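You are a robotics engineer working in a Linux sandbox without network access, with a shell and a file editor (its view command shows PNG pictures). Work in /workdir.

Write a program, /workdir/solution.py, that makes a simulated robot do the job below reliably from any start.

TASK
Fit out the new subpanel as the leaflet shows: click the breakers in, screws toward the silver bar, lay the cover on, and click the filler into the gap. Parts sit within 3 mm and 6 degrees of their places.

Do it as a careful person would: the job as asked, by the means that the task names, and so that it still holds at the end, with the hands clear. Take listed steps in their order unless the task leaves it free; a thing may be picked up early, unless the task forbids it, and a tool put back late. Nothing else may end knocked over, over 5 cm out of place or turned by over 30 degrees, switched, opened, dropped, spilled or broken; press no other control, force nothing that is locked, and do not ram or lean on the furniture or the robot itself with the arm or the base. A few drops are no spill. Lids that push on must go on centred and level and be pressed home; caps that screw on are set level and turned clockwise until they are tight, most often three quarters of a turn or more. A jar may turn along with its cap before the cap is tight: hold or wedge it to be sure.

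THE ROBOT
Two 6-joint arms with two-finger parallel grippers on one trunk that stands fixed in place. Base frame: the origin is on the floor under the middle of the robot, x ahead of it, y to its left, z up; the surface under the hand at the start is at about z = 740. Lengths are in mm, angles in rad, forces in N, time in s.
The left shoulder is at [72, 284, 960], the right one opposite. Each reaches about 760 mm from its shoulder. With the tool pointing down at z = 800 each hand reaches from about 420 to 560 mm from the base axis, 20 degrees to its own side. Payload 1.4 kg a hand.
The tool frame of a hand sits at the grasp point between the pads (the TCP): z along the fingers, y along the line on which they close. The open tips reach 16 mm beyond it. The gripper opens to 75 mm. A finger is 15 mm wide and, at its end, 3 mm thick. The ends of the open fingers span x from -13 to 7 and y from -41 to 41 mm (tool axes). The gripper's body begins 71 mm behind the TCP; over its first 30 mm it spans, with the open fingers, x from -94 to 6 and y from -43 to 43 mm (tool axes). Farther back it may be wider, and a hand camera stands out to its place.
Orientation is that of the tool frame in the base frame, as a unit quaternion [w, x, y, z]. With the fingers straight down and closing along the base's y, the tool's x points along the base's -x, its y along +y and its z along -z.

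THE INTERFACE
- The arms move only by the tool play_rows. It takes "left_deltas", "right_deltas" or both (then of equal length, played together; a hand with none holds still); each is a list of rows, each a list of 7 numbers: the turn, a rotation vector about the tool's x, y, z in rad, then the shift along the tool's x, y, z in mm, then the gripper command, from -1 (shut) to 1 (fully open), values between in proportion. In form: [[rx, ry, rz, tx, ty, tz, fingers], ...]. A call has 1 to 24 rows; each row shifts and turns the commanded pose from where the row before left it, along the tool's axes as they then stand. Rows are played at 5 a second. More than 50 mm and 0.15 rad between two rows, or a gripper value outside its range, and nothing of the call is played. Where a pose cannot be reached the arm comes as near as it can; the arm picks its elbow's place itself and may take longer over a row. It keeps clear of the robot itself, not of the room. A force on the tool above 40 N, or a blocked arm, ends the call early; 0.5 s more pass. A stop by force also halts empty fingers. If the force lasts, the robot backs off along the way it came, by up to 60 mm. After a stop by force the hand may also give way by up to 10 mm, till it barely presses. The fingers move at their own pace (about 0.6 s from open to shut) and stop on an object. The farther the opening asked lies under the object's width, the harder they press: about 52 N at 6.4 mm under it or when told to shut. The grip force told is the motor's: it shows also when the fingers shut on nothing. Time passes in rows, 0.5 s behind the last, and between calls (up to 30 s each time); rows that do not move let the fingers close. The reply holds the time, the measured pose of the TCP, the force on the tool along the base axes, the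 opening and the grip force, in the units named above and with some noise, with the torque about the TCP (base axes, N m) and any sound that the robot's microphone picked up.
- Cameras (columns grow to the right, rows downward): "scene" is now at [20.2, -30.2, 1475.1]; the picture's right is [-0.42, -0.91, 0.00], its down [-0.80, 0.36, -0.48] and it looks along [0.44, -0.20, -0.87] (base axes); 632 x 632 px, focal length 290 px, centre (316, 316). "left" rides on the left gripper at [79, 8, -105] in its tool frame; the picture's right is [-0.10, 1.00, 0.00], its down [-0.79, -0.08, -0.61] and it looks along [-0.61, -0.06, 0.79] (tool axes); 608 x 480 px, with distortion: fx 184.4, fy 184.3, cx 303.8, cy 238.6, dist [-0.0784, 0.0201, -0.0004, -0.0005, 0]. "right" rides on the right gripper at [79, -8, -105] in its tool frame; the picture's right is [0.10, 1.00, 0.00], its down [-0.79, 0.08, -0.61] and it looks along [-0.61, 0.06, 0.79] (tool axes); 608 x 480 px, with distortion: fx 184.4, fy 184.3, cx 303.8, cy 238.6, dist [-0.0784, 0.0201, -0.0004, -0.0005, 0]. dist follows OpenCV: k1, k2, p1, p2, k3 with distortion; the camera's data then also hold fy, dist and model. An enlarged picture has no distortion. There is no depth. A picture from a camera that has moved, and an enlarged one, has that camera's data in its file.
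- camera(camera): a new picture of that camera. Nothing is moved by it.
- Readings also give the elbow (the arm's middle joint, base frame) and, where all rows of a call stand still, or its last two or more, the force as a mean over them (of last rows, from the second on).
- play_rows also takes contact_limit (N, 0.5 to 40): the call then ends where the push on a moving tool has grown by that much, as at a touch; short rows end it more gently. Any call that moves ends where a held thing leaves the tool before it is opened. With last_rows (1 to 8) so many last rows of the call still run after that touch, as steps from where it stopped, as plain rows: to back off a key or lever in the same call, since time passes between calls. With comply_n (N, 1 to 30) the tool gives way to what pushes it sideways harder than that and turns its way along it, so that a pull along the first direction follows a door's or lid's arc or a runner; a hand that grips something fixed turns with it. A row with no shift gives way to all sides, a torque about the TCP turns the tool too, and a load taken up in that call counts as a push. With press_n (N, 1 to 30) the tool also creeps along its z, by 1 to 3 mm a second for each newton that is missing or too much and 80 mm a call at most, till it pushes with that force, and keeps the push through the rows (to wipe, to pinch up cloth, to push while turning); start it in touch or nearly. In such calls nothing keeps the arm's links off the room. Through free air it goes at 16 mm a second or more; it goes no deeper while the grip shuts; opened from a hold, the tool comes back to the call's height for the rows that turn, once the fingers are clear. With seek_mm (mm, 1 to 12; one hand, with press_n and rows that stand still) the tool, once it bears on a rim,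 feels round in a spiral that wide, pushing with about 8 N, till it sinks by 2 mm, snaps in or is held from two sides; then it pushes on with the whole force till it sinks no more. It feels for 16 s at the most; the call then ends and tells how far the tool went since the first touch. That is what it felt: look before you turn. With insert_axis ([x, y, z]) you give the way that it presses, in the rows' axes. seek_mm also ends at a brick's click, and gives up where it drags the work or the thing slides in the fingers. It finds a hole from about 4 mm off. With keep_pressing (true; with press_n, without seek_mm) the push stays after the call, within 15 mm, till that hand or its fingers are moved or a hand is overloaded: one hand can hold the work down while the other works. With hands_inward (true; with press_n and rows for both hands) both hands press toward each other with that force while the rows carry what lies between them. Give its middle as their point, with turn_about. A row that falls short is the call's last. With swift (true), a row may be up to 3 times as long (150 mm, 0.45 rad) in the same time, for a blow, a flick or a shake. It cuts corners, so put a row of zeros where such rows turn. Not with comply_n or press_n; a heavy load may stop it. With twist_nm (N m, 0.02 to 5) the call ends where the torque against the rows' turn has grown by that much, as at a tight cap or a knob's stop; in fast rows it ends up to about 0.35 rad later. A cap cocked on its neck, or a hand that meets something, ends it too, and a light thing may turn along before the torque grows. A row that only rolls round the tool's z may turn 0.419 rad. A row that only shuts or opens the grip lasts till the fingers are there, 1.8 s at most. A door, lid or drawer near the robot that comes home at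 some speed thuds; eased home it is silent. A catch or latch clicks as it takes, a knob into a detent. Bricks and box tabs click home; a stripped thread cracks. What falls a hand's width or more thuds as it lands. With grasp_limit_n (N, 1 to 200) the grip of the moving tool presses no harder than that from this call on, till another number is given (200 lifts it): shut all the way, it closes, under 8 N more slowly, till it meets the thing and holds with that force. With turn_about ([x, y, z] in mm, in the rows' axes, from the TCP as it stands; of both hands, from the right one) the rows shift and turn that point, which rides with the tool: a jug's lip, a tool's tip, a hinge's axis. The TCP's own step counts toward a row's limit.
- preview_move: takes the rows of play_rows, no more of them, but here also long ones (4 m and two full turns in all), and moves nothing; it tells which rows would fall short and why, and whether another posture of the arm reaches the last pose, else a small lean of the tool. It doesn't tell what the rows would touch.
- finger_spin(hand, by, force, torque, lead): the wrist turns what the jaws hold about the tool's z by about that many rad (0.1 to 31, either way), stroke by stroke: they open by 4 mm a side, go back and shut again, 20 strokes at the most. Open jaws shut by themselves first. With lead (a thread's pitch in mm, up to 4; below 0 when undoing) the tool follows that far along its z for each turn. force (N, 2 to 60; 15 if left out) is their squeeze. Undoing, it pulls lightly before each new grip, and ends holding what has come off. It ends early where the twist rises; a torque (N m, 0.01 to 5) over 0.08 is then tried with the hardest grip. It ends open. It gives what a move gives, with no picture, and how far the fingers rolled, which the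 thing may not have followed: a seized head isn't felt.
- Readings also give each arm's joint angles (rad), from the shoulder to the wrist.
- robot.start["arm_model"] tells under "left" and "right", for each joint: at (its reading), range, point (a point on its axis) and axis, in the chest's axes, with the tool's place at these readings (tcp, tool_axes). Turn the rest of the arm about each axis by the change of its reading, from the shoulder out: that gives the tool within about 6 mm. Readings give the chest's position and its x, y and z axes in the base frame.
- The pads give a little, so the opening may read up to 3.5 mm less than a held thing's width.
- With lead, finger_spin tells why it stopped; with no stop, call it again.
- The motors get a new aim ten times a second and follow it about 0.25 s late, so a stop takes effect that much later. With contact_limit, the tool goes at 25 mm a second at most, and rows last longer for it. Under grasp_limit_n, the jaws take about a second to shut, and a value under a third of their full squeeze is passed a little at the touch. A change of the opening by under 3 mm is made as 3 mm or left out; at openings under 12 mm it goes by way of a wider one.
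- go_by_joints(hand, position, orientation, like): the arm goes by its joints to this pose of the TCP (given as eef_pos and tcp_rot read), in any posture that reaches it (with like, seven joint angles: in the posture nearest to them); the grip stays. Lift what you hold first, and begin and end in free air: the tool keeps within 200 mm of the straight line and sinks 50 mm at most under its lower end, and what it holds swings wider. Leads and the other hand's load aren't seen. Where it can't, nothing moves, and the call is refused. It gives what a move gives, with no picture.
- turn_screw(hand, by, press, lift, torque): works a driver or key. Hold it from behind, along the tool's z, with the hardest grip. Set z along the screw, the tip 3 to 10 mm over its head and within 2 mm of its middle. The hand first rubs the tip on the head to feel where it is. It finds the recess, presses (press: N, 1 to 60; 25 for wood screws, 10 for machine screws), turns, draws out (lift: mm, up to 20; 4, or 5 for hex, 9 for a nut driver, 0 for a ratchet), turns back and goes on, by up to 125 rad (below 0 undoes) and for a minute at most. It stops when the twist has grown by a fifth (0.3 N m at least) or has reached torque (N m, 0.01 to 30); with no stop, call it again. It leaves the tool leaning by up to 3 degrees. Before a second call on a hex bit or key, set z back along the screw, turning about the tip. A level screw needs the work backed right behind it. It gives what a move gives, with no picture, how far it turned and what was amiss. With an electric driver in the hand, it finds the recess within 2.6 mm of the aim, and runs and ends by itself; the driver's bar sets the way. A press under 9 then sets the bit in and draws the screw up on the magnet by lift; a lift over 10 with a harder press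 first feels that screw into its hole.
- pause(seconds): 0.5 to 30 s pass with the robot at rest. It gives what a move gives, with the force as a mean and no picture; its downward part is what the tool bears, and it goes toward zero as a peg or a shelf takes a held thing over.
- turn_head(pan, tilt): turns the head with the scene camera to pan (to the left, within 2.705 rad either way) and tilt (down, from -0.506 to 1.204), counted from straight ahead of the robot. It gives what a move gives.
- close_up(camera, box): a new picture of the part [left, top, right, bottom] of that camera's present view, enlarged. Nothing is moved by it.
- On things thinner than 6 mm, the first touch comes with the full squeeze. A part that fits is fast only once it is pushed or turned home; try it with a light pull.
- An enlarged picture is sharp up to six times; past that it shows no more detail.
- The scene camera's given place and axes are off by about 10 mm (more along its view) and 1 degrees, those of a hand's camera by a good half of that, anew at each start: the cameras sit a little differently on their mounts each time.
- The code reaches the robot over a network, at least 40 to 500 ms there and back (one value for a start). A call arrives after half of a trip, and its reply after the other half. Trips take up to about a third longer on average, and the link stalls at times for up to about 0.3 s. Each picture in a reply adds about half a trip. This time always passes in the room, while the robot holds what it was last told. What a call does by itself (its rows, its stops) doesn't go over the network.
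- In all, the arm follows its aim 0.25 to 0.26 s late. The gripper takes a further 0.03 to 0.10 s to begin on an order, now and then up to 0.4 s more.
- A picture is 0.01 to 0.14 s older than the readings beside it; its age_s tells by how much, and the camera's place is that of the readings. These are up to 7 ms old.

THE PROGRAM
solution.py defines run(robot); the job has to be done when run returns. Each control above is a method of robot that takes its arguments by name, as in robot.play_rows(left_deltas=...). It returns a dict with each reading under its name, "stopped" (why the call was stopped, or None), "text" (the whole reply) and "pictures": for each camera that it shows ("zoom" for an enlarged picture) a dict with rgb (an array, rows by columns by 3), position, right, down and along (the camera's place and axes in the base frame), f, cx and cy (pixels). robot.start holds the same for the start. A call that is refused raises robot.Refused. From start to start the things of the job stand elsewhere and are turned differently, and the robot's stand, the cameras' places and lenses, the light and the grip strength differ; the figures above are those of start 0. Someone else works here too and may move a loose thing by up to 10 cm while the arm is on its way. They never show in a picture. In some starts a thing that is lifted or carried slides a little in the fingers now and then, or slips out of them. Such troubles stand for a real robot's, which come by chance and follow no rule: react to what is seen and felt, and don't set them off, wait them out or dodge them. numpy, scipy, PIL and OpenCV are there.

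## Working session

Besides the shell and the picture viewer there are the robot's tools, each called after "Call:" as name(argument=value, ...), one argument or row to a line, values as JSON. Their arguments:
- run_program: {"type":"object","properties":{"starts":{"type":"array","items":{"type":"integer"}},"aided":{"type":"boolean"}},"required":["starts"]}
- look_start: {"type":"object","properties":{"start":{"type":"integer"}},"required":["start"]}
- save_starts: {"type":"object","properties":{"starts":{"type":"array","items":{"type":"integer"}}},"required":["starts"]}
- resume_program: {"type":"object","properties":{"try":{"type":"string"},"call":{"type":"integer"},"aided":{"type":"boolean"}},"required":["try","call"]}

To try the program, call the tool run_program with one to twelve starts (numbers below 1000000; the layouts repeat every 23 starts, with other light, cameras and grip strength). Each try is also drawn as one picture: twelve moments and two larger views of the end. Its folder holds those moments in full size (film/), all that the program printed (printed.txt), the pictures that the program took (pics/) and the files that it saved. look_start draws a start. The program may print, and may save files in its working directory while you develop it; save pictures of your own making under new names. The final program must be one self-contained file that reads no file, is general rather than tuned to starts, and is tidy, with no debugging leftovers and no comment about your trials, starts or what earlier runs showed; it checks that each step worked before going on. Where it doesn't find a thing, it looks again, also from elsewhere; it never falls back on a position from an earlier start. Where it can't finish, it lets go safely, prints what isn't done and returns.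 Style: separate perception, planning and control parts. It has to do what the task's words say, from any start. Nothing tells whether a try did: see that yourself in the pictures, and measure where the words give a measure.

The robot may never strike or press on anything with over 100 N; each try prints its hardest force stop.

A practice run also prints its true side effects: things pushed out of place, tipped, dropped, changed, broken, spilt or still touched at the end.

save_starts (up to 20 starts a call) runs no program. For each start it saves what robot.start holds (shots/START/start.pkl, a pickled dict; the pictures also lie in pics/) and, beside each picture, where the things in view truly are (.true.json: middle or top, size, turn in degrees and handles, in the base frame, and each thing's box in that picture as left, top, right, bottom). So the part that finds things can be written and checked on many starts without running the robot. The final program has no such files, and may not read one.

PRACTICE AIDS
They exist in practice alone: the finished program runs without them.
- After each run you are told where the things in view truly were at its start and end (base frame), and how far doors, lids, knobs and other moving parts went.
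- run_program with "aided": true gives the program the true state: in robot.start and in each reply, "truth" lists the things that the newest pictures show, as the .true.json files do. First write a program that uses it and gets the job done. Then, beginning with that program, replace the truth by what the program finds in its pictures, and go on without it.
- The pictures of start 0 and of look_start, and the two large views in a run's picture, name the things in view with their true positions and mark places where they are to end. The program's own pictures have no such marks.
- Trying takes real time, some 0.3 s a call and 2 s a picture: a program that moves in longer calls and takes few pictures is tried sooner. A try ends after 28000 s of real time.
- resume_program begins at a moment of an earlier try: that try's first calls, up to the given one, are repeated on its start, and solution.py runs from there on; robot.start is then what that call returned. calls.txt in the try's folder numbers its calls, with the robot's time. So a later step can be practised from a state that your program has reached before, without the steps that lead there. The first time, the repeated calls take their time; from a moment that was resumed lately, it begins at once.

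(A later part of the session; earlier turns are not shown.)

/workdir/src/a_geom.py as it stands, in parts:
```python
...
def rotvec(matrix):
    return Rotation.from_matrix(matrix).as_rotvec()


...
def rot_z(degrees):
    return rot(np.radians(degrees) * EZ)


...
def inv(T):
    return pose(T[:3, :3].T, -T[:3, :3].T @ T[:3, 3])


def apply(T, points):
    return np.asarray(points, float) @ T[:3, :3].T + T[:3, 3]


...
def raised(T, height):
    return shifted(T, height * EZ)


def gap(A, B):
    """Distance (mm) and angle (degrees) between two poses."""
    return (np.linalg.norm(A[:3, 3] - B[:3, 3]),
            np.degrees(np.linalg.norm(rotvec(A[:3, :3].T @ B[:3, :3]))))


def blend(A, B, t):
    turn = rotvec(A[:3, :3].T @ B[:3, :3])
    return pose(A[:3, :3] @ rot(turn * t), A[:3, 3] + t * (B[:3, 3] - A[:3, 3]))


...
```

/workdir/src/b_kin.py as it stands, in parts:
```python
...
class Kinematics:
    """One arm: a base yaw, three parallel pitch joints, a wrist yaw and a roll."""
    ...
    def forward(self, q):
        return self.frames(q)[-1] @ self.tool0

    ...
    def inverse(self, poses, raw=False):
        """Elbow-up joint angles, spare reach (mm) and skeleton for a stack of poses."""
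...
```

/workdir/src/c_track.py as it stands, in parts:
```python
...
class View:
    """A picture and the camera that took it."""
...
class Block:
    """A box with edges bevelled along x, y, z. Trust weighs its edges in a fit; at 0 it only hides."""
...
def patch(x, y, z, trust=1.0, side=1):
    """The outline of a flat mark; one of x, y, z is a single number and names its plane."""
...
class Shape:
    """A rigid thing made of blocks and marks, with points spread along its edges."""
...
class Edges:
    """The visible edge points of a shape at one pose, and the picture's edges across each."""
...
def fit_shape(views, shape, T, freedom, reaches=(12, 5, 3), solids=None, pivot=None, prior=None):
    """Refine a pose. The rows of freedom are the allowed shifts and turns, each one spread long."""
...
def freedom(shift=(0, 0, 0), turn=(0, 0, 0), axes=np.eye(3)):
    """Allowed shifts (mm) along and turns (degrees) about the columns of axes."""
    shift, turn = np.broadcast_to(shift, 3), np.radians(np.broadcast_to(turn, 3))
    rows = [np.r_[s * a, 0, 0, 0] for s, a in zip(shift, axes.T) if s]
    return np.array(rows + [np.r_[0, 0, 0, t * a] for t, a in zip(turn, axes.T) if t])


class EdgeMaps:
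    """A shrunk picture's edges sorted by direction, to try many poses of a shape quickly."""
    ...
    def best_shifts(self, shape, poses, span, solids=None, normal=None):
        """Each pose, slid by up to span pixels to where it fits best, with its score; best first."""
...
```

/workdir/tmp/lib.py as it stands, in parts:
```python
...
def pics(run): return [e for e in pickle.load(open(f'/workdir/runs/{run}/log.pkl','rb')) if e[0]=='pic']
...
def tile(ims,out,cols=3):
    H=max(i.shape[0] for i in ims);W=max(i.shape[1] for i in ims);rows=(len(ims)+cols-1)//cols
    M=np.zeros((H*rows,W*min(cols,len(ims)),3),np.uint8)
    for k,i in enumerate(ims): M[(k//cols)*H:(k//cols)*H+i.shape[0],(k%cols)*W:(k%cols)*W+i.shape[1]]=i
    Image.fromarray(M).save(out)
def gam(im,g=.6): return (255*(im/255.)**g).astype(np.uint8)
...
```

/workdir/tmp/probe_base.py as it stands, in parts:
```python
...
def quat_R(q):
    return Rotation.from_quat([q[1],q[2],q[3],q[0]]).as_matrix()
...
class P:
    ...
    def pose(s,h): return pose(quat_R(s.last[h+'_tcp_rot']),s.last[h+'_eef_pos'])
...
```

View /workdir/tmp/a.png

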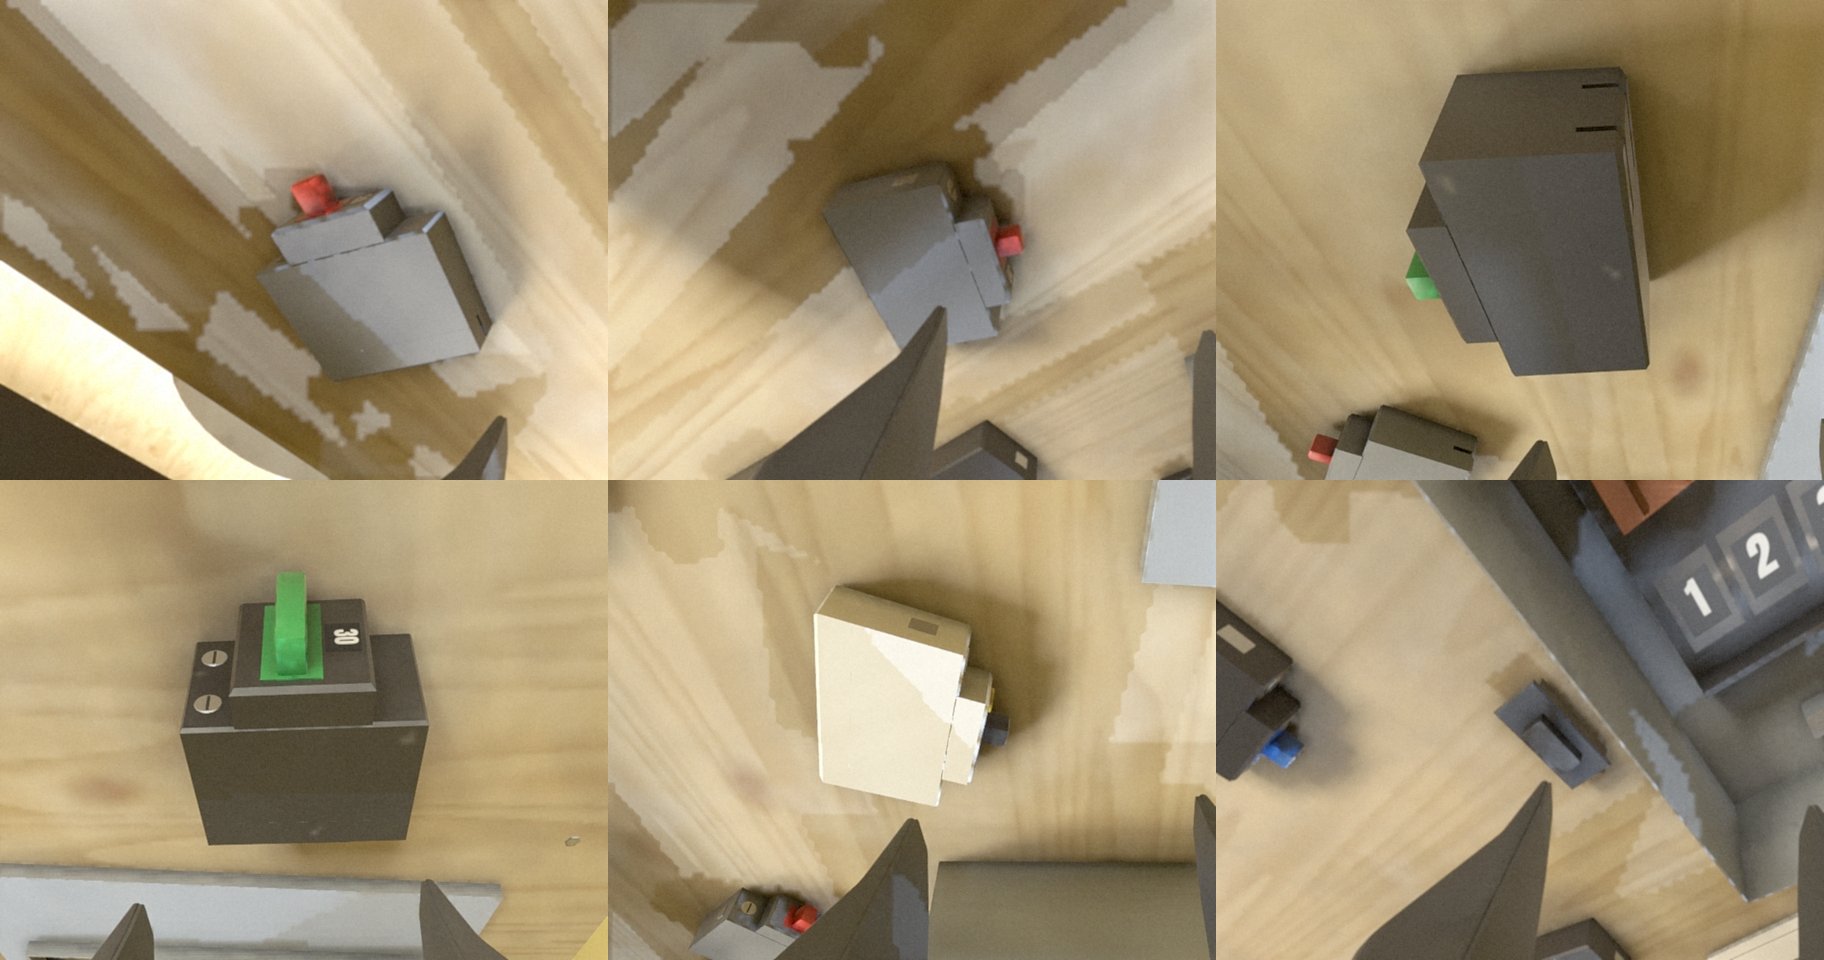

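```bash
cd /workdir; cat > src/d_parts.py <<'E'
# ======================================================================================
# The parts of the job, each in its own frame (z up from its base)
# ======================================================================================

TABLE = 740.0
PITCH = 25.4
SLOT_FLOOR, SLOT_LINE = 17.0, 15.0


def sym(half):
    return (-half, half)


def slot_x(number):
    return (number - 5.5) * PITCH


def panel_shape():
    """x runs from slot 1 to slot 10, y from the silver bar to the copper bar."""
    X, Y, H, wall = 152.9, 100.3, 69.0, 1.5
    blocks = [Block(sym(X), (-Y, wall - Y), (0, H)), Block(sym(X), (Y - wall, Y), (0, H)),
              Block((-X, wall - X), sym(Y), (0, H)), Block((X - wall, X), sym(Y), (0, H)),
              Block(sym(X), sym(Y), (0, 2), trust=0),
              Block(sym(132), (-28, 56), (2, SLOT_FLOOR), trust=0),
              Block(sym(131), (-30, -25.9), (2, 27), trust=0), Block(sym(131), (55.8, 60), (2, 27), trust=0),
              Block(sym(100.2), (-76.1, -64.1), (2, 15.2), trust=0.7)]
    blocks += [Block((x - 10.9, x + 10.9), (62.3, 85.9), (2, 27.2), trust=0.7) for x in (-40, 40)]
    marks = patch(sym(125.2), (32.8, 51.1), SLOT_FLOOR + 0.1)
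    for number in range(1, 11):
        x = slot_x(number)
        marks += patch((x - 10.8, x + 10.8), (-14.1, 16), SLOT_FLOOR + 0.1)
    return Shape(blocks, marks, 5.0)


def breaker_shape(half):
    """x across the poles, y from the screw end to the notched end."""
    blocks = [Block(sym(half), sym(38), (0, 52), bevel=(0.2, 1.2, 0.2)),
              Block(sym(half), sym(21), (52, 64), bevel=(0.4, 1.2, 0.2)),
              Block(sym(half - 6), (-7.4, 1.4), (64, 75), bevel=0.4)]
    marks = []
    for x in ([0] if half < 20 else sym(PITCH / 2)):
        marks += patch((x - 4.5, x + 4.5), -38.05, (29, 39), side=-1)
    return Shape(blocks, marks, 3.0)


def cover_shape():
    """Laid out like the panel beneath it."""
    X, near, far, wall, plate, top = 131.4, -8.9, 39.4, 1.5, 9.5, 21.3
    blocks = [Block(sym(157), (-105, near + wall), (0, plate)), Block(sym(157), (far - wall, 105), (0, plate)),
              Block((-157, wall - X), sym(105), (0, plate)), Block((X - wall, 157), sym(105), (0, plate)),
              Block(sym(X), (near, near + wall), (plate, top)), Block(sym(X), (far - wall, far), (plate, top)),
              Block((-X, wall - X), (near, far), (plate, top)), Block((X - wall, X), (near, far), (plate, top))]
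    return Shape(blocks, patch(sym(86), (-89, -21), plate + 0.1), 5.0)


def filler_shape():
    return Shape([Block(sym(12.2), sym(21.2), (0, 8), trust=0.6), Block(sym(12.5), sym(25), (8, 10)),
                  Block(sym(6), sym(12.8), (10, 20), bevel=1.0)], spacing=2.0)


def finger_outline(opening):
    """The fingers' outline as the hand's own camera sees it, in the tool frame."""
    line = np.array([(-45.6, 2.13, -34.76), (-16.27, 0.15, -2.26), (-5.81, -0.08, 8.32), (-1.94, -0.08, 11.88),
                     (7.59, 0.04, 12.31), (7.96, 2.83, 13.19), (8.03, 7.83, -14.9), (8.3, 14.47, -31.33),
                     (7.74, 20.87, -45.55)]) + [0, opening / 2, 0]
    facing = np.array([0.6, 0, -0.8])
    marks = [(a * flip, b * flip, facing, 1.0)
             for flip in ([1, 1, 1], [1, -1, 1]) for a, b in zip(line, line[1:])]
    return Shape([Block(sym(1), sym(1), (500, 501), trust=0)], marks, 1.5)
E
cat > tmp/t.py <<'E'
exec(open('/workdir/tmp/lib.py').read()); exec(open('/workdir/src/d_parts.py').read())
log=pickle.load(open('runs/007_start8/log.pkl','rb'))
d=pickle.load(open('shots/8/start.pkl','rb'))
print(d.keys())
for e in log:
    if e[0]=='rows':
        h=e[1]; r=e[4]; K=Kinematics(d['arm_model'][h],np.array(d['chest position']))
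        q=np.array(r[h+'_joint angles'])[[0,1,3,4,5,6]]; T=pose(quat_R(r[h+'_tcp_rot']),r[h+'_eef_pos'])
        print(h,np.round(gap(K.forward(q),T),2), (K.inverse(T[None])[0][0]-q).round(4), r[h+'_eef_pos'], r[h+'_tcp_rot'])
print(log[0][4]['text'])
for e in log:
    if e[0]=='pic' and e[1]!='scene':
        h=e[1]; r=e[5]; T=pose(quat_R(r[h+'_tcp_rot']),r[h+'_eef_pos']); M=inv(T)@View(e[3]).told; print(M[:3,3],np.degrees(rotvec(M[:3,:3])), e[3]['f'],e[3]['cx'],e[3]['cy'],e[3]['position'],e[3]['along'], list(e[3].keys()))
print({k:v for k,v in d['pictures']['left'].items() if k!='rgb'})
E
python tmp/t.py
```

```text
dict_keys(['stopped', 'text', 'time', 'left_eef_pos', 'left_tcp_rot', 'left_force', 'left_wrist_torque', 'left_finger_gap', 'left_gripper_force', 'left_joint angles', 'left_elbow', 'right_eef_pos', 'right_tcp_rot', 'right_force', 'right_wrist_torque', 'right_finger_gap', 'right_gripper_force', 'right_joint angles', 'right_elbow', 'chest position', 'chest axes', 'head pan, tilt', 'pictures', 'arm_model'])
left [0.4  0.15] [-0.  0.  0. -0. -0. -0.] [400.7, 248.5, 929.7] [0.002, 0.002, 1.0, -0.001]
left [0.25 0.03] [-0.  0. -0.  0.  0. -0.] [400.5, 248.6, 930.0] [0.001, 0.002, 1.0, -0.001]
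left [0.27 0.03] [-0.  0. -0.  0. -0. -0.] [399.8, 248.6, 929.6] [0.0, 0.002, 1.0, -0.001]
left [0.27 0.03] [-0.  0. -0.  0. -0. -0.] [399.8, 248.5, 929.5] [0.0, 0.002, 1.0, -0.001]
right [0.25 0.14] [ 0.  0. -0.  0. -0. -0.] [401.3, -299.0, 930.2] [0.001, -0.003, 1.0, 0.001]
right [0.62 0.06] [ 0. -0. -0.  0. -0. -0.] [401.4, -298.9, 930.1] [0.001, -0.003, 1.0, 0.001]
right [0.25 0.16] [-0.  0. -0.  0. -0.  0.] [400.6, -298.7, 929.5] [0.0, 0.0, 1.0, 0.001]
right [0.34 0.07] [-0.  0. -0.  0. -0.  0.] [400.6, -298.7, 929.4] [0.0, 0.0, 1.0, 0.001]
left [1.26 0.18] [-0.  0. -0.  0. -0.  0.] [576.6, 116.1, 851.1] [0.26, 0.003, 0.965, -0.003]
left [0.14 0.1 ] [-0.    0.02 -0.04  0.02 -0.    0.  ] [539.6, -14.0, 855.5] [0.262, -0.165, 0.95, 0.034]
left [0.84 0.14] [ 0.  0. -0.  0. -0. -0.] [536.9, 248.9, 848.2] [0.249, 0.169, 0.952, -0.047]
time: 1.4
left_eef_pos: [400.7, 248.5, 929.7]
left_tcp_rot: [0.002, 0.002, 1.0, -0.001]
left_force: [-6.7, 1.4, -0.8]
left_wrist_torque: [0.0, -0.02, -0.03]
left_finger_gap: 74.9
left_gripper_force: 0.0
left_joint angles: [0.133, 0.457, 0.0, 1.459, 1.222, 1.571, 0.131]
left_elbow: [195.0, 282.0, 1197.1]
right_eef_pos: [286.6, -369.2, 993.5]
right_tcp_rot: [0.001, -0.001, 1.0, -0.003]
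right_force: [-0.5, -0.1, 0.1]
right_wrist_torque: [0.02, 0.0, -0.02]
right_finger_gap: 74.9
right_gripper_force: 0.0
right_joint angles: [-0.248, 0.024, 0.0, 1.747, 1.367, 1.574, -0.25]
right_elbow: [85.9, -305.9, 1224.3]
left joints allow a turn about the tool's z of: [2.269, -1.92]
chest position: [-0.2, 0.0, 960.0]
chest axes: [[1.0, 0.0, 0.0], [0.0, 1.0, 0.0], [0.0, 0.0, 1.0]]
head pan, tilt: [-0.332, 1.056]
[  80.02    7.27 -105.28] [-28.55 -31.25  91.67] 538.8 302.9 207.3 [ 320.3  256.4 1035.1] [ 0.61 -0.06 -0.79] ['position', 'right', 'down', 'along', 'f', 'cx', 'cy', 'age_s', 'rgb']
[  80.03    7.37 -105.32] [-28.58 -31.27  91.66] 538.8 302.9 207.3 [ 319.8  256.5 1034.9] [ 0.61 -0.06 -0.79] ['position', 'right', 'down', 'along', 'f', 'cx', 'cy', 'age_s', 'rgb']
[  80.03    7.37 -105.32] [-28.56 -31.26  91.67] 538.8 302.9 207.3 [ 319.8  256.4 1034.8] [ 0.61 -0.06 -0.79] ['position', 'right', 'down', 'along', 'f', 'cx', 'cy', 'age_s', 'rgb']
[  79.14   -7.61 -106.27] [-30.59 -27.66  81.06] 538.8 302.9 207.3 [ 322.1 -307.2 1036.2] [ 0.61  0.07 -0.79] ['position', 'right', 'down', 'along', 'f', 'cx', 'cy', 'age_s', 'rgb']
[  79.1    -7.79 -106.12] [-30.65 -27.69  81.03] 538.8 302.9 207.3 [ 321.5 -306.7 1035.6] [ 0.61  0.06 -0.79] ['position', 'right', 'down', 'along', 'f', 'cx', 'cy', 'age_s', 'rgb']
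[  79.1    -7.69 -106.12] [-30.64 -27.67  80.99] 538.8 302.9 207.3 [ 321.5 -306.6 1035.5] [ 0.61  0.06 -0.79] ['position', 'right', 'down', 'along', 'f', 'cx', 'cy', 'age_s', 'rgb']
[  79.86    7.39 -105.31] [-28.63 -31.22  91.8 ] 259.1 302.9 331.3 [454.7 124.6 902. ] [ 0.92 -0.06 -0.38] ['position', 'right', 'down', 'along', 'f', 'cx', 'cy', 'age_s', 'rgb']
[  80.71    7.72 -104.58] [-28.46 -31.36  91.85] 259.1 302.9 331.3 [420.9 -46.4 904.2] [ 0.9   0.24 -0.37] ['position', 'right', 'down', 'along', 'f', 'cx', 'cy', 'age_s', 'rgb']
[  79.13    7.74 -105.29] [-28.82 -31.34  91.76] 259.1 302.9 331.3 [426.5 298.1 901.1] [ 0.84 -0.37 -0.39] ['position', 'right', 'down', 'along', 'f', 'cx', 'cy', 'age_s', 'rgb']
{'position': array([ 235. ,  354. , 1065.1]), 'right': array([0.09, 1.  , 0.01]), 'down': array([ 0.79, -0.08,  0.61]), 'along': array([ 0.6 , -0.05, -0.8 ]), 'f': 184.4, 'cx': 303.8, 'cy': 238.6, 'fy': 184.3, 'dist': array([-0.08,  0.02, -0.  , -0.  ,  0.  ]), 'model': 'radial', 'age_s': 0.072}
```

```bash
cd /workdir; cat > tmp/t.py <<'E'
exec(open('/workdir/tmp/lib.py').read())
L=pics('006_start7')
tile([gam(L[i][3]['rgb'],.55) for i in (0,1,2)],'tmp/a.png',3)
E
python tmp/t.py
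```

```text
(no output)
```

View /workdir/tmp/a.png

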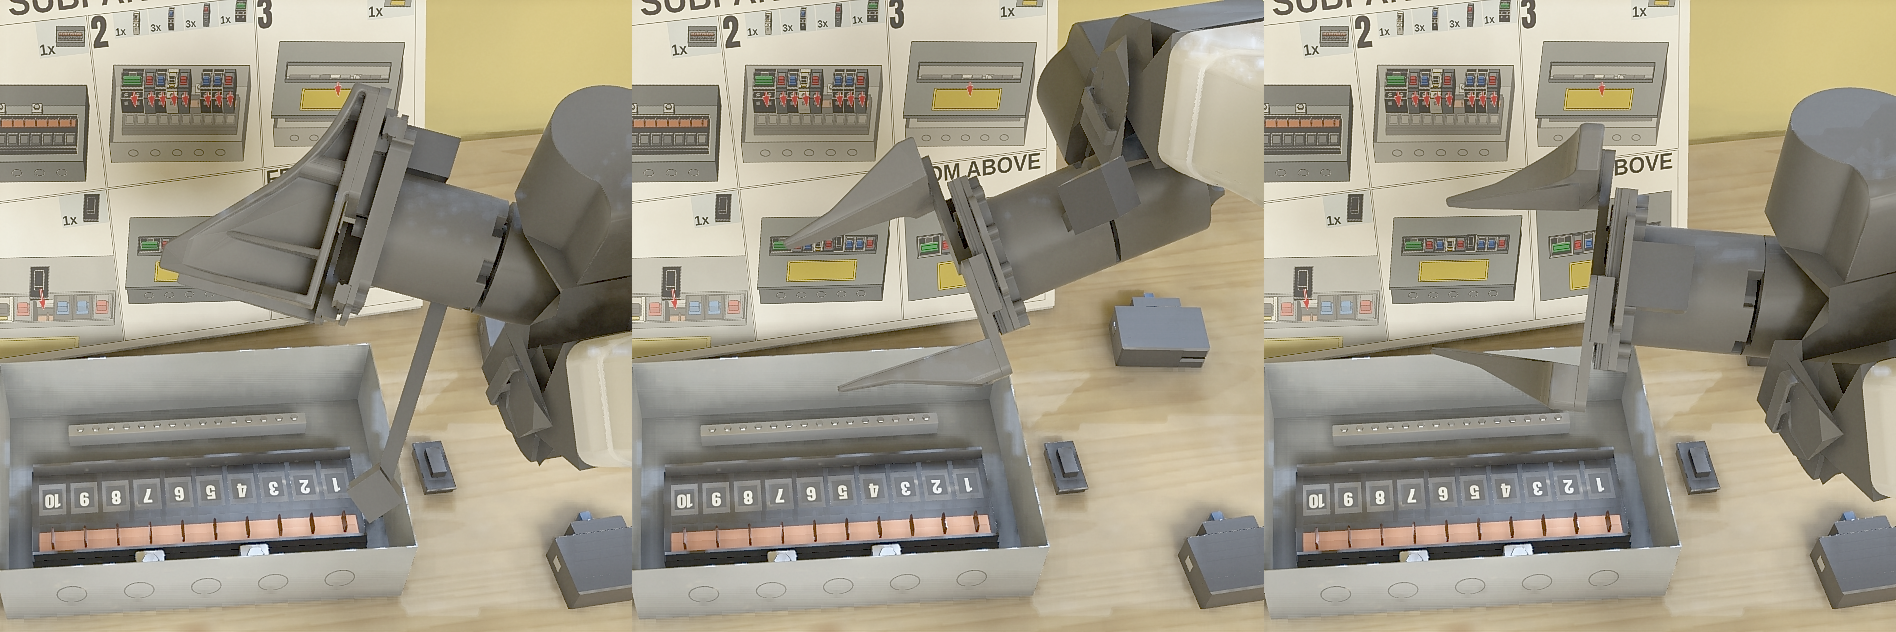

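```bash
cd /workdir; cat > src/e_hand.py <<'E'
# ======================================================================================
# The hand and the arm as spheres, for clearance
# ======================================================================================

OPEN = 75.0
TIP = 15.0


def finger_spheres():
    """x, y beyond the pad, z and radius of the spheres that fill one finger."""
    spheres = []
    for z in (13.5, 10.5, 7, 3, -2, -8, -15, -23, -32, -42, -52):
        radius = np.interp(z, (-52, -32, -15, 13.5), (13, 8, 4.5, 1.5))
        back = np.interp(z, (-52, -35, -2, 8, 14), (-92, -52, -18, -7, -3))
        count = int(np.ceil((8 - back - 2 * radius) / (1.6 * radius + 1))) + 1
        spheres += [(x, radius, z, radius) for x in np.linspace(back + radius, 8 - radius, count)]
    return np.array(spheres)


FINGER = finger_spheres()
HAND_BODY = np.array([(x, y, -78, 13) for x in (-83, -57, -31, -5) for y in (-32, 0, 32)]
                     + [(-44, 0, -105, 33), (-80, 0, -100, 17), (-44, 0, -135, 35), (-44, 0, -178, 58)]
                     + [(x, 0, -112, 10) for x in (0, 20, 40, 60)] + [(86, 0, -111, 25)], float)


def hand_spheres(opening):
    finger = FINGER + [0, opening / 2, 0, 0]
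    return np.concatenate([finger, finger * [1, -1, 1, 1], HAND_BODY])


def link_spheres(skeleton):
    """Spheres along upper arm and forearm for a stack of skeletons."""
    shoulder, elbow, wrist = (skeleton[:, k, None] for k in range(3))
    t = np.linspace(0, 1, 5)[:, None]
    centres = np.concatenate([shoulder + t[:-1] * (elbow - shoulder), elbow + t * (wrist - elbow)], 1)
    return centres, np.array([60, 55, 55, 55, 62, 52, 48, 48, 52], float)
E
cat > tmp/arm0.py <<'E'
import pickle
np.set_printoptions(precision=2,suppress=True,linewidth=200)
DOWN=np.diag([-1.,1,-1])
def quat_R(q): return Rotation.from_quat([q[1],q[2],q[3],q[0]]).as_matrix()
class Link:
    def __init__(s,robot): s.robot=robot; s.last=robot.start; s.log=[]
    def call(s,name,**kw):
        r=getattr(s.robot,name)(**kw)
        s.last={**s.last,**r}
        s.log.append((name,kw,r))
        return r
    def save(s): pickle.dump((s.robot.start,s.log),open('log.pkl','wb'))
class Arm:
    def __init__(s,link,side):
        s.link,s.side=link,side; st=link.last
        s.kin=Kinematics(st['arm_model'][side],np.array(st['chest position'])); s.grip=1.
        s.mount_told=inv(s.reading())@View(st['pictures'][side]).told; s.mount=s.mount_told
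        s.delta=np.zeros(6); s.shift=np.zeros(3)
    def read(s,k): return s.link.last[s.side+'_'+k]
    def reading(s): return pose(quat_R(s.read('tcp_rot')),s.read('eef_pos'))
    def joints(s): return np.array(s.read('joint angles'))[Kinematics.JOINTS]
    def rows_through(s,poses,step=40,turn=7.5):
        rows=[];A=s.reading()
        for T in poses:
            d,a=gap(A,T); n=max(1,int(np.ceil(max(d/step,a/turn)))); S=A
            for i in range(n):
                B=blend(S,T,(i+1)/n); D=inv(A)@B; rows.append([*map(float,rotvec(D[:3,:3])),*map(float,D[:3,3]),s.grip]); A=B
        return rows
    def play(s,rows,**kw):
        for i in range(0,len(rows),24):
            r=s.link.call('play_rows',**{s.side+'_deltas':rows[i:i+24]},**kw)
            if r['stopped']: print('STOP',r['stopped']); break
        return r
    def go_joints(s,q):
        q0=s.joints(); n=max(1,int(np.ceil(np.abs(q-q0).max()/.1)))
        return s.play(s.rows_through([s.kin.forward(q0+(q-q0)*(i+1)/n) for i in range(n)]))
    def picture(s,box=None):
        r=s.link.call('camera',camera=s.side) if box is None else s.link.call('close_up',camera=s.side,box=[float(b) for b in box])
        return list(r['pictures'].values())[0]
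def truth_pose(t): return pose(rot_z(t['yaw']),[t['centre'][0],t['centre'][1],740])
E
cat > tmp/p.py <<'E'
def run(robot):
    L=Link(robot); rng=np.random.default_rng(1)
    pan=[t for t in robot.start['truth'] if t['name']=='new subpanel'][0]; c=np.array(pan['centre'])
    arms={h:Arm(L,h) for h in('left','right')}
    park={'left':pose(rot_z(40)@DOWN,[250,480,980]),'right':pose(rot_z(-40)@DOWN,[250,-520,980])}
    for h in arms: arms[h].go_joints(arms[h].kin.inverse(park[h][None])[0][0])
    sp=hand_spheres(75)
    for h,a in arms.items():
        a.picture([204,170,404,328])
        cand=[]
        while len(cand)<26:
            q=rng.uniform(a.kin.limits[:,0]+.1,a.kin.limits[:,1]-.1); q[0]=rng.uniform(-1.1,1.1)
            T=a.kin.forward(q); C=T@a.mount; d=apply(inv(C),c)
            if T[2,2]>-.45 or not(150<d[2]<480) or abs(d[0]/d[2])>.6 or abs(d[1]/d[2])>.5: continue
            P=apply(T,sp[:,:3])
            if (P[:,2]-sp[:,3]).min()<850 or T[2,3]>1020 or P[:,0].max()>640 or P[:,0].min()<170: continue
            if np.abs(a.kin.inverse(T[None])[0][0]-q).max()>.01 or a.kin.inverse(T[None])[1][0]<3: continue
            cand.append(q)
        q=a.joints()
        while cand:
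            k=int(np.argmin([np.abs(x-q).max() for x in cand])); q1=cand.pop(k)
            path=[a.kin.forward(q+(q1-q)*t) for t in np.linspace(0,1,12)]
            if min((apply(T,sp[:,:3])[:,2]-sp[:,3]).min() for T in path)<840 or max(apply(T,sp[:,:3])[:,0].max() for T in path)>660: continue
            q=q1; a.go_joints(q); a.picture()
        a.go_joints(a.kin.inverse(raised(a.reading(),80)[None])[0][0])
        a.go_joints(a.kin.inverse(park[h][None])[0][0])
    L.save()
E
cat > mk.sh <<'E'
#!/bin/bash
cd /workdir; cat src/a_geom.py src/b_kin.py src/c_track.py src/d_parts.py src/e_hand.py "$@" > solution.py; python -m py_compile solution.py
E
chmod +x mk.sh; ./mk.sh tmp/arm0.py tmp/p.py
```

```text
(no output)
```

Call:
run_program(
  starts=[8,7],
  aided=true,
)

```text
start 8: the program ran to its end; ended at 146 s after 112 calls; force stops 0; side effects: none; picture: runs/008_start8/film.png
truly, at the start (base frame, mm): new subpanel middle [370.0, -201.0, 774.0], turned 5.0 degrees; subpanel cover middle [737.0, 116.0, 750.0], turned 117.0 degrees; double breaker middle [504.0, 211.0, 765.0], turned 52.0 degrees; twenty amp breaker middle [461.0, -16.0, 752.0], turned -45.0 degrees; fifteen amp breaker middle [482.0, -383.0, 752.0], turned 178.0 degrees; ground fault breaker middle [470.0, 60.0, 752.0], turned -21.0 degrees; twenty amp breaker middle [602.0, -258.0, 752.0], turned -110.0 degrees; fifteen amp breaker middle [449.0, -513.0, 752.0], turned -41.0 degrees; fifteen amp breaker middle [297.0, -602.0, 752.0], turned 172.0 degrees; twenty amp breaker middle [367.0, -375.0, 752.0], turned 125.0 degrees; filler plate middle [553.0, -729.0, 750.0], turned -21.0 degrees
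truly, at the end (base frame, mm): new subpanel middle [370.0, -201.0, 774.0], turned 5.0 degrees; subpanel cover middle [737.0, 116.0, 750.0], turned 117.0 degrees; double breaker middle [504.0, 211.0, 765.0], turned 52.0 degrees; twenty amp breaker middle [461.0, -16.0, 752.0], turned -45.0 degrees; fifteen amp breaker middle [482.0, -383.0, 752.0], turned 178.0 degrees; ground fault breaker middle [470.0, 60.0, 752.0], turned -21.0 degrees; twenty amp breaker middle [602.0, -258.0, 752.0], turned -110.0 degrees; fifteen amp breaker middle [449.0, -513.0, 752.0], turned -41.0 degrees; fifteen amp breaker middle [297.0, -602.0, 752.0], turned 172.0 degrees; twenty amp breaker middle [367.0, -375.0, 752.0], turned 125.0 degrees; filler plate middle [553.0, -729.0, 750.0], turned -21.0 degrees

start 7: the program ran to its end; ended at 145 s after 111 calls; force stops 0; side effects: none; picture: runs/008_start7/film.png
truly, at the start (base frame, mm): new subpanel middle [543.0, -116.0, 774.0], turned 86.0 degrees; subpanel cover middle [681.0, 338.0, 750.0], turned 84.0 degrees; double breaker middle [466.0, 394.0, 765.0], turned -154.0 degrees; twenty amp breaker middle [341.0, 253.0, 752.0], turned 168.0 degrees; fifteen amp breaker middle [681.0, -438.0, 752.0], turned 18.0 degrees; ground fault breaker middle [471.0, 147.0, 752.0], turned 8.0 degrees; twenty amp breaker middle [341.0, -12.0, 752.0], turned 64.0 degrees; fifteen amp breaker middle [373.0, -556.0, 752.0], turned 24.0 degrees; fifteen amp breaker middle [439.0, -421.0, 752.0], turned 29.0 degrees; twenty amp breaker middle [303.0, -316.0, 752.0], turned 93.0 degrees; filler plate middle [543.0, -316.0, 750.0], turned 89.0 degrees
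truly, at the end (base frame, mm): new subpanel middle [543.0, -116.0, 774.0], turned 86.0 degrees; subpanel cover middle [681.0, 338.0, 750.0], turned 84.0 degrees; double breaker middle [466.0, 394.0, 765.0], turned -154.0 degrees; twenty amp breaker middle [341.0, 253.0, 752.0], turned 168.0 degrees; fifteen amp breaker middle [681.0, -438.0, 752.0], turned 18.0 degrees; ground fault breaker middle [471.0, 147.0, 752.0], turned 8.0 degrees; twenty amp breaker middle [341.0, -12.0, 752.0], turned 64.0 degrees; fifteen amp breaker middle [373.0, -556.0, 752.0], turned 24.0 degrees; fifteen amp breaker middle [439.0, -421.0, 752.0], turned 29.0 degrees; twenty amp breaker middle [303.0, -316.0, 752.0], turned 93.0 degrees; filler plate middle [543.0, -316.0, 750.0], turned 89.0 degrees
```

```bash
cd /workdir; cat > tmp/lib.py <<'E'
for _f in ('a_geom','b_kin','c_track','d_parts','e_hand'): exec(open(f'/workdir/src/{_f}.py').read())
import pickle,json,time,sys,glob
from PIL import Image
np.set_printoptions(precision=2,suppress=True,linewidth=200)
DOWN=np.diag([-1.,1,-1])
def quat_R(q): return Rotation.from_quat([q[1],q[2],q[3],q[0]]).as_matrix()
def load(run): return pickle.load(open(f'/workdir/runs/{run}/log.pkl','rb'))
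def tile(ims,out,cols=3,scale=1):
    H=max(i.shape[0] for i in ims);W=max(i.shape[1] for i in ims);rows=(len(ims)+cols-1)//cols
    M=np.zeros((H*rows,W*min(cols,len(ims)),3),np.uint8)
    for k,i in enumerate(ims): M[(k//cols)*H:(k//cols)*H+i.shape[0],(k%cols)*W:(k%cols)*W+i.shape[1]]=i
    if scale!=1: M=cv2.resize(M,None,fx=scale,fy=scale,interpolation=cv2.INTER_AREA)
    Image.fromarray(M).save(out)
def gam(im,g=.6): return (255*(im/255.)**g).astype(np.uint8)
def draw(view,shape,T,im=None,col=(0,255,0),solids=None,scale=1,g=.7):
    if im is None: im=cv2.resize(gam(view.rgb,g),None,fx=scale,fy=scale,interpolation=cv2.INTER_CUBIC)
    e=Edges(view,shape,T,3,solids)
    for p in e.pixels: cv2.circle(im,tuple(np.round(((p+.5)*scale-.5)*16).astype(int)),10,col,-1,cv2.LINE_AA,4)
    return im
def truth_pose(t): return pose(rot_z(t['yaw']),[t['centre'][0],t['centre'][1],740])
def calibrate(view,mount,opening):
    v=view; v.T=mount; sh=finger_outline(opening); em=EdgeMaps(v,3)
    c=em.best_shifts(sh,[pose(None,mount[:3,2]*d) for d in range(-15,16,3)],70)
    f=max((fit_shape([v],sh,T,freedom(5,.5),(8,4,3),pivot=mount[:3,3],prior=np.eye(4)) for s,T in c[:3]),key=lambda f:f.score)
    return inv(f.T)@mount,f.score
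E
cat > tmp/t.py <<'E'
exec(open('/workdir/tmp/lib.py').read())
out=[]
for run in ('008_start8','008_start7'):
    st,log=load(run); last=dict(st); PAN=panel_shape()
    pan=truth_pose([t for t in st['truth'] if t['name']=='new subpanel'][0])
    mounts={}; ims=[]
    for name,kw,r in log:
        last.update(r)
        if name in('close_up','camera'):
            h=kw['camera']; v=View(list(r['pictures'].values())[0]); Tr=pose(quat_R(last[h+'_tcp_rot']),last[h+'_eef_pos']); q=np.array(last[h+'_joint angles'])[Kinematics.JOINTS]
            if name=='close_up':
                told=inv(Tr)@v.told; m,s=calibrate(v,told,last[h+'_finger_gap']); mounts[h]=(told,m); print(h,s,m[:3,3]-told[:3,3],gap(m,told)); continue
            told,m=mounts[h]; Tr=v.told@inv(told); v.T=Tr@m; t0=time.time()
            em=EdgeMaps(v,2); c=em.best_shifts(PAN,[pan],20)
            f=max((fit_shape([v],PAN,T,freedom(10,3),(8,5,3,3),pivot=Tr[:3,3],prior=pan) for T in [pan,c[0][1]]),key=lambda f:f.score)
            Tt=pan@inv(f.T)@Tr
            sd=np.sqrt(np.diag(np.linalg.inv(f.information)))*[10,10,10,3,3,3]
            print(h,q,'%.2f'%f.score,(Tt[:3,3]-Tr[:3,3]).round(1),np.degrees(rotvec(Tt[:3,:3]@Tr[:3,:3].T)).round(1),sd.round(1)[[0,3]])
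            out.append((run,h,q,Tr,Tt,f.score,f.information)); ims.append(draw(v,PAN,f.T))
pickle.dump(out,open('tmp/sag.pkl','wb')); tile(ims[::9],'tmp/a.png',3)
E
python tmp/t.py | awk 'NR<=30 || NR>80'
```

```text
left 0.946598009390492 [-3.98 -0.18  1.17] (np.float64(4.149805133889977), np.float64(0.7715256650403305))
left [ 0.36 -0.28  2.15  0.67  1.05 -0.17] 0.73 [  5.4   8.2 -13.4] [2.5 3.6 0.5] [1.7 0.1]
left [ 0.87 -0.44  2.42  0.24  1.59 -0.07] 0.46 [-11.1  -3.5   8. ] [-1.4 -1.1  4.8] [1.1 0.1]
left [ 0.46  0.22  2.09  0.15  0.89 -0.83] 0.67 [-34.   -1.8 -20.7] [2.3 0.2 6.6] [1.5 0.1]
left [ 0.2   0.19  2.14 -0.02  0.81 -0.62] 0.90 [  7.9   4.5 -16. ] [1.2 4.2 0.5] [1.9 0.1]
left [ 0.59 -0.3   2.63 -0.16  1.44 -0.94] 0.56 [  6.4  10.7 -17.5] [3.3 3.  1. ] [4.  0.1]
left [ 0.82 -0.08  2.47 -0.28  1.21 -1.44] 0.27 [-19.6   1.    7.7] [-2.1 -3.9  3.6] [1.4 0.1]
left [ 0.73  0.02  2.22  0.31  1.09 -1.66] 0.43 [18.4 -6.2 -5.8] [-6.   2.  -0.2] [1.2 0.1]
left [ 0.45  0.35  1.82  0.51  1.44 -1.32] 0.53 [ 18.5   2.2 -23.7] [ 1.4  0.8 -4.5] [1.9 0.1]
left [ 0.84  0.5   1.52  0.42  1.22 -1.18] 0.35 [ 18.9 -11.9 -14.6] [ 3.3 -1.   0.4] [0.6 0.1]
left [ 0.48  0.64  1.31  0.74  1.19 -1.19] 0.44 [ 3.9  9.  16.5] [-6.6  1.6  1.2] [0.8 0.1]
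left [ 1.09  0.88  0.88  1.1   1.87 -1.66] 0.64 [ 19.5  19.  -13.3] [ 4.3  3.9 -0.7] [0.5 0.2]
left [ 0.83  0.87  0.99  0.6   1.53 -1.92] 0.50 [ 10.4  14.3 -24.6] [4.  2.6 0.4] [0.2 0.1]
left [ 1.06  0.28  2.36 -0.5   2.01 -1.69] 0.58 [ 17.1  15.2 -18.3] [ 4.6  1.8 -0.5] [1.1 0.1]
left [ 0.88 -0.35  2.77  0.01  1.79 -1.78] 0.33 [-22.5 -26.1 -13.6] [-3.4  2.1 -1.6] [2.  0.1]
left [ 0.8  -0.39  2.48  0.4   1.53 -1.73] 0.46 [ 41.9 -17.4  -3.3] [-0.4  2.3  0.2] [2.2 0.1]
left [ 1.05  0.36  1.39  0.98  1.68 -0.43] 0.45 [ 4.9 -3.2  1.7] [ 2.2  1.9 -0.6] [1.5 0.1]
left [ 0.89  0.61  1.35  0.92  1.97 -0.15] 0.30 [  4.3 -13.6   9.4] [ 2.   4.1 -1.8] [0.9 0.1]
left [0.85 0.53 1.18 1.37 1.43 0.34] 0.65 [ 8.5 18.4 -8.7] [ 4.1  1.3 -0.3] [0.9 0.1]
left [1.01 0.64 1.18 1.18 1.46 0.75] 0.42 [13.  20.1 30.2] [ 2.4  0.1 -0.7] [0.4 0.2]
left [0.76 1.06 0.55 1.06 1.   1.32] 0.39 [14.8 36.6 -0.2] [1.1 1.6 0.3] [0.7 0.1]
left [0.85 1.02 0.99 1.3  0.73 1.41] 0.33 [ 3.4 14.5 14.2] [3.1 3.5 0.7] [0.3 0.1]
left [0.46 0.32 1.98 0.29 0.79 1.01] 0.55 [ 10.6  18.  -23.9] [ 0.9  3.7 -0.2] [0.8 0.1]
left [0.45 0.04 2.44 0.12 0.77 1.57] 0.67 [ -6.4   7.4 -11.4] [3.6 2.5 1.3] [0.7 0.1]
left [0.77 0.03 2.12 0.64 1.04 1.8 ] 0.46 [-3.4 33.2 25.9] [ 5.1 -0.   0.5] [0.7 0.1]
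left [0.69 0.22 1.85 0.77 0.5  0.18] 0.47 [ 9.2 10.8 -9.6] [ 3.9  2.5 -0.3] [1.  0.1]
left [0.62 0.37 1.62 1.28 0.65 0.02] 0.53 [ 27.1  -4.6 -31.3] [ 1.5 -0.8  4.3] [1.5 0.1]
right 0.9142604844775472 [ 0.64 -2.34  3.19] (np.float64(4.003908414485823), np.float64(0.2251047062440582))
right [-0.29  0.19  1.9   1.13  0.91  0.34] 0.76 [ 3.9  2.1 -2.9] [0.5 2.4 0.6] [0.3 0.2]
right [0.26 0.55 1.5  1.42 1.1  0.41] 0.65 [ 4.1 -0.1 -1.4] [-2.   1.8  0.8] [0.4 0.1]
left [0.76 0.02 2.11 0.65 1.03 1.81] 0.46 [-2.5 -0.2 -3.4] [-0.6  1.1  2.4] [0.7 0.2]
right 0.8552369857973934 [  3.25  -5.02 -15.68] (np.float64(16.78075165973321), np.float64(0.3426299688481211))
right [-0.44 -0.18  2.13  0.85  1.67 -0.78] 0.32 [ -7.5 -53.7   9. ] [ 2.1 -2.5 -0.5] [1.5 0.2]
right [ 0.07  0.07  2.21  0.45  1.38 -0.7 ] 0.53 [-1.4  0.4 -6.5] [ 3.1  2.6 -1.9] [0.4 0.1]
right [ 0.35  0.12  1.69  0.9   1.67 -0.19] 0.59 [ -1.2  -8.6 -12.6] [ 4.   2.6 -0.9] [0.4 0.1]
right [ 0.55  0.24  1.5   1.1   1.45 -0.29] 0.37 [  3.2  -8.4 -14.3] [ 1.1 -3.6 -1.4] [0.4 0.2]
right [0.25 0.22 1.58 1.28 1.72 0.09] 0.48 [-1.6 -2.5 -3. ] [ 2.2  2.4 -3.2] [0.5 0.2]
right [0.56 0.32 1.49 1.31 1.97 0.64] 0.55 [-2.5 -5.7 -5.3] [ 1.2  1.8 -2.8] [0.4 0.2]
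right [ 0.34 -0.18  2.15  1.05  2.15 -0.19] 0.43 [ -1.   -4.  -10.9] [ 2.8  1.  -2. ] [1.  0.1]
right [ 0.67  0.21  2.11  0.42  2.28 -0.04] 0.36 [  4.9  -8.3 -16.6] [ 0.6  1.6 -0.2] [0.4 0.1]
right [0.93 0.13 2.22 0.02 2.04 0.82] 0.67 [  4.5  -8.2 -13.6] [ 0.   3.2 -0.6] [0.7 0.1]
right [1.04 0.15 2.1  0.13 1.84 1.65] 0.42 [ -5.  -21.8  -7.6] [0.2 4.  1.2] [1.7 0.2]
right [0.11 0.97 0.89 1.31 0.72 0.52] 0.49 [ 7.8 19.7 12.4] [-6.   4.5 -3. ] [0.3 0.2]
right [-0.09  0.98  0.92  1.17  0.47  0.69] 0.60 [ 5.5 -9.6  2.5] [ 3.   3.7 -1.9] [0.5 0.1]
right [-0.29  0.18  1.92  1.11  0.91  0.35] 0.58 [ 6.1 -4.   0.9] [ 3.8  2.1 -2.7] [0.6 0.1]
right [ 0.02  0.14  2.05  0.56  0.98 -0.15] 0.57 [ 1.  -3.4 -1.4] [ 3.3  3.5 -1.8] [0.3 0.1]
right [ 0.02  0.61  1.38  0.81  1.84 -1.24] 0.37 [-11.5   0.6 -12.8] [ 2.4 -3.1 -1.5] [0.6 0.1]
right [ 0.22  0.75  1.16  1.24  1.35 -1.26] 0.62 [-1.8 -3.5 -2.9] [ 2.1  3.8 -3.3] [0.3 0. ]
right [ 0.61  0.38  1.46  1.27  1.97 -1.47] 0.62 [ -8.9 -12.6 -15.4] [ 2.1  1.6 -2.4] [0.7 0.1]
right [ 0.95  0.47  1.64  0.89  2.4  -1.74] 0.55 [  6.8  25.1 -14.4] [-5.6  3.8 -3.4] [0.5 0.2]
right [ 0.51  0.46  1.6   0.34  2.38 -1.42] 0.54 [  7.3 -11.8 -19.8] [3.5 2.2 0.6] [0.8 0.1]
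right [ 0.7   0.77  1.09  0.77  2.21 -1.  ] 0.68 [  1.7  -7.7 -17.6] [ 1.7  2.6 -0.5] [0.5 0.1]
right [ 0.26  0.18  1.97 -0.01  1.45 -1.71] 0.59 [  0.4  -6.7 -17.4] [3.4 3.7 0.3] [0.9 0.1]
right [-0.08  0.18  2.05 -0.12  1.45 -1.82] 0.40 [  1.5  -2.3 -19. ] [4.7 2.4 0.7] [1.  0.1]
right [-0.08  0.18  2.04 -0.01  1.62 -1.58] 0.40 [-0.2 11.3 -9.4] [1.  1.  0.6] [0.8 0.1]
right [ 0.34 -0.43  2.81 -0.01  2.14 -1.25] 0.42 [  2.2  -7.2 -13.8] [2.6 1.5 1.1] [0.8 0.1]
right [0.17 0.8  0.92 1.36 0.84 1.92] 0.53 [-1.   4.2 -0.9] [-1.7  3.3 -2.2] [1.1 0.3]
```

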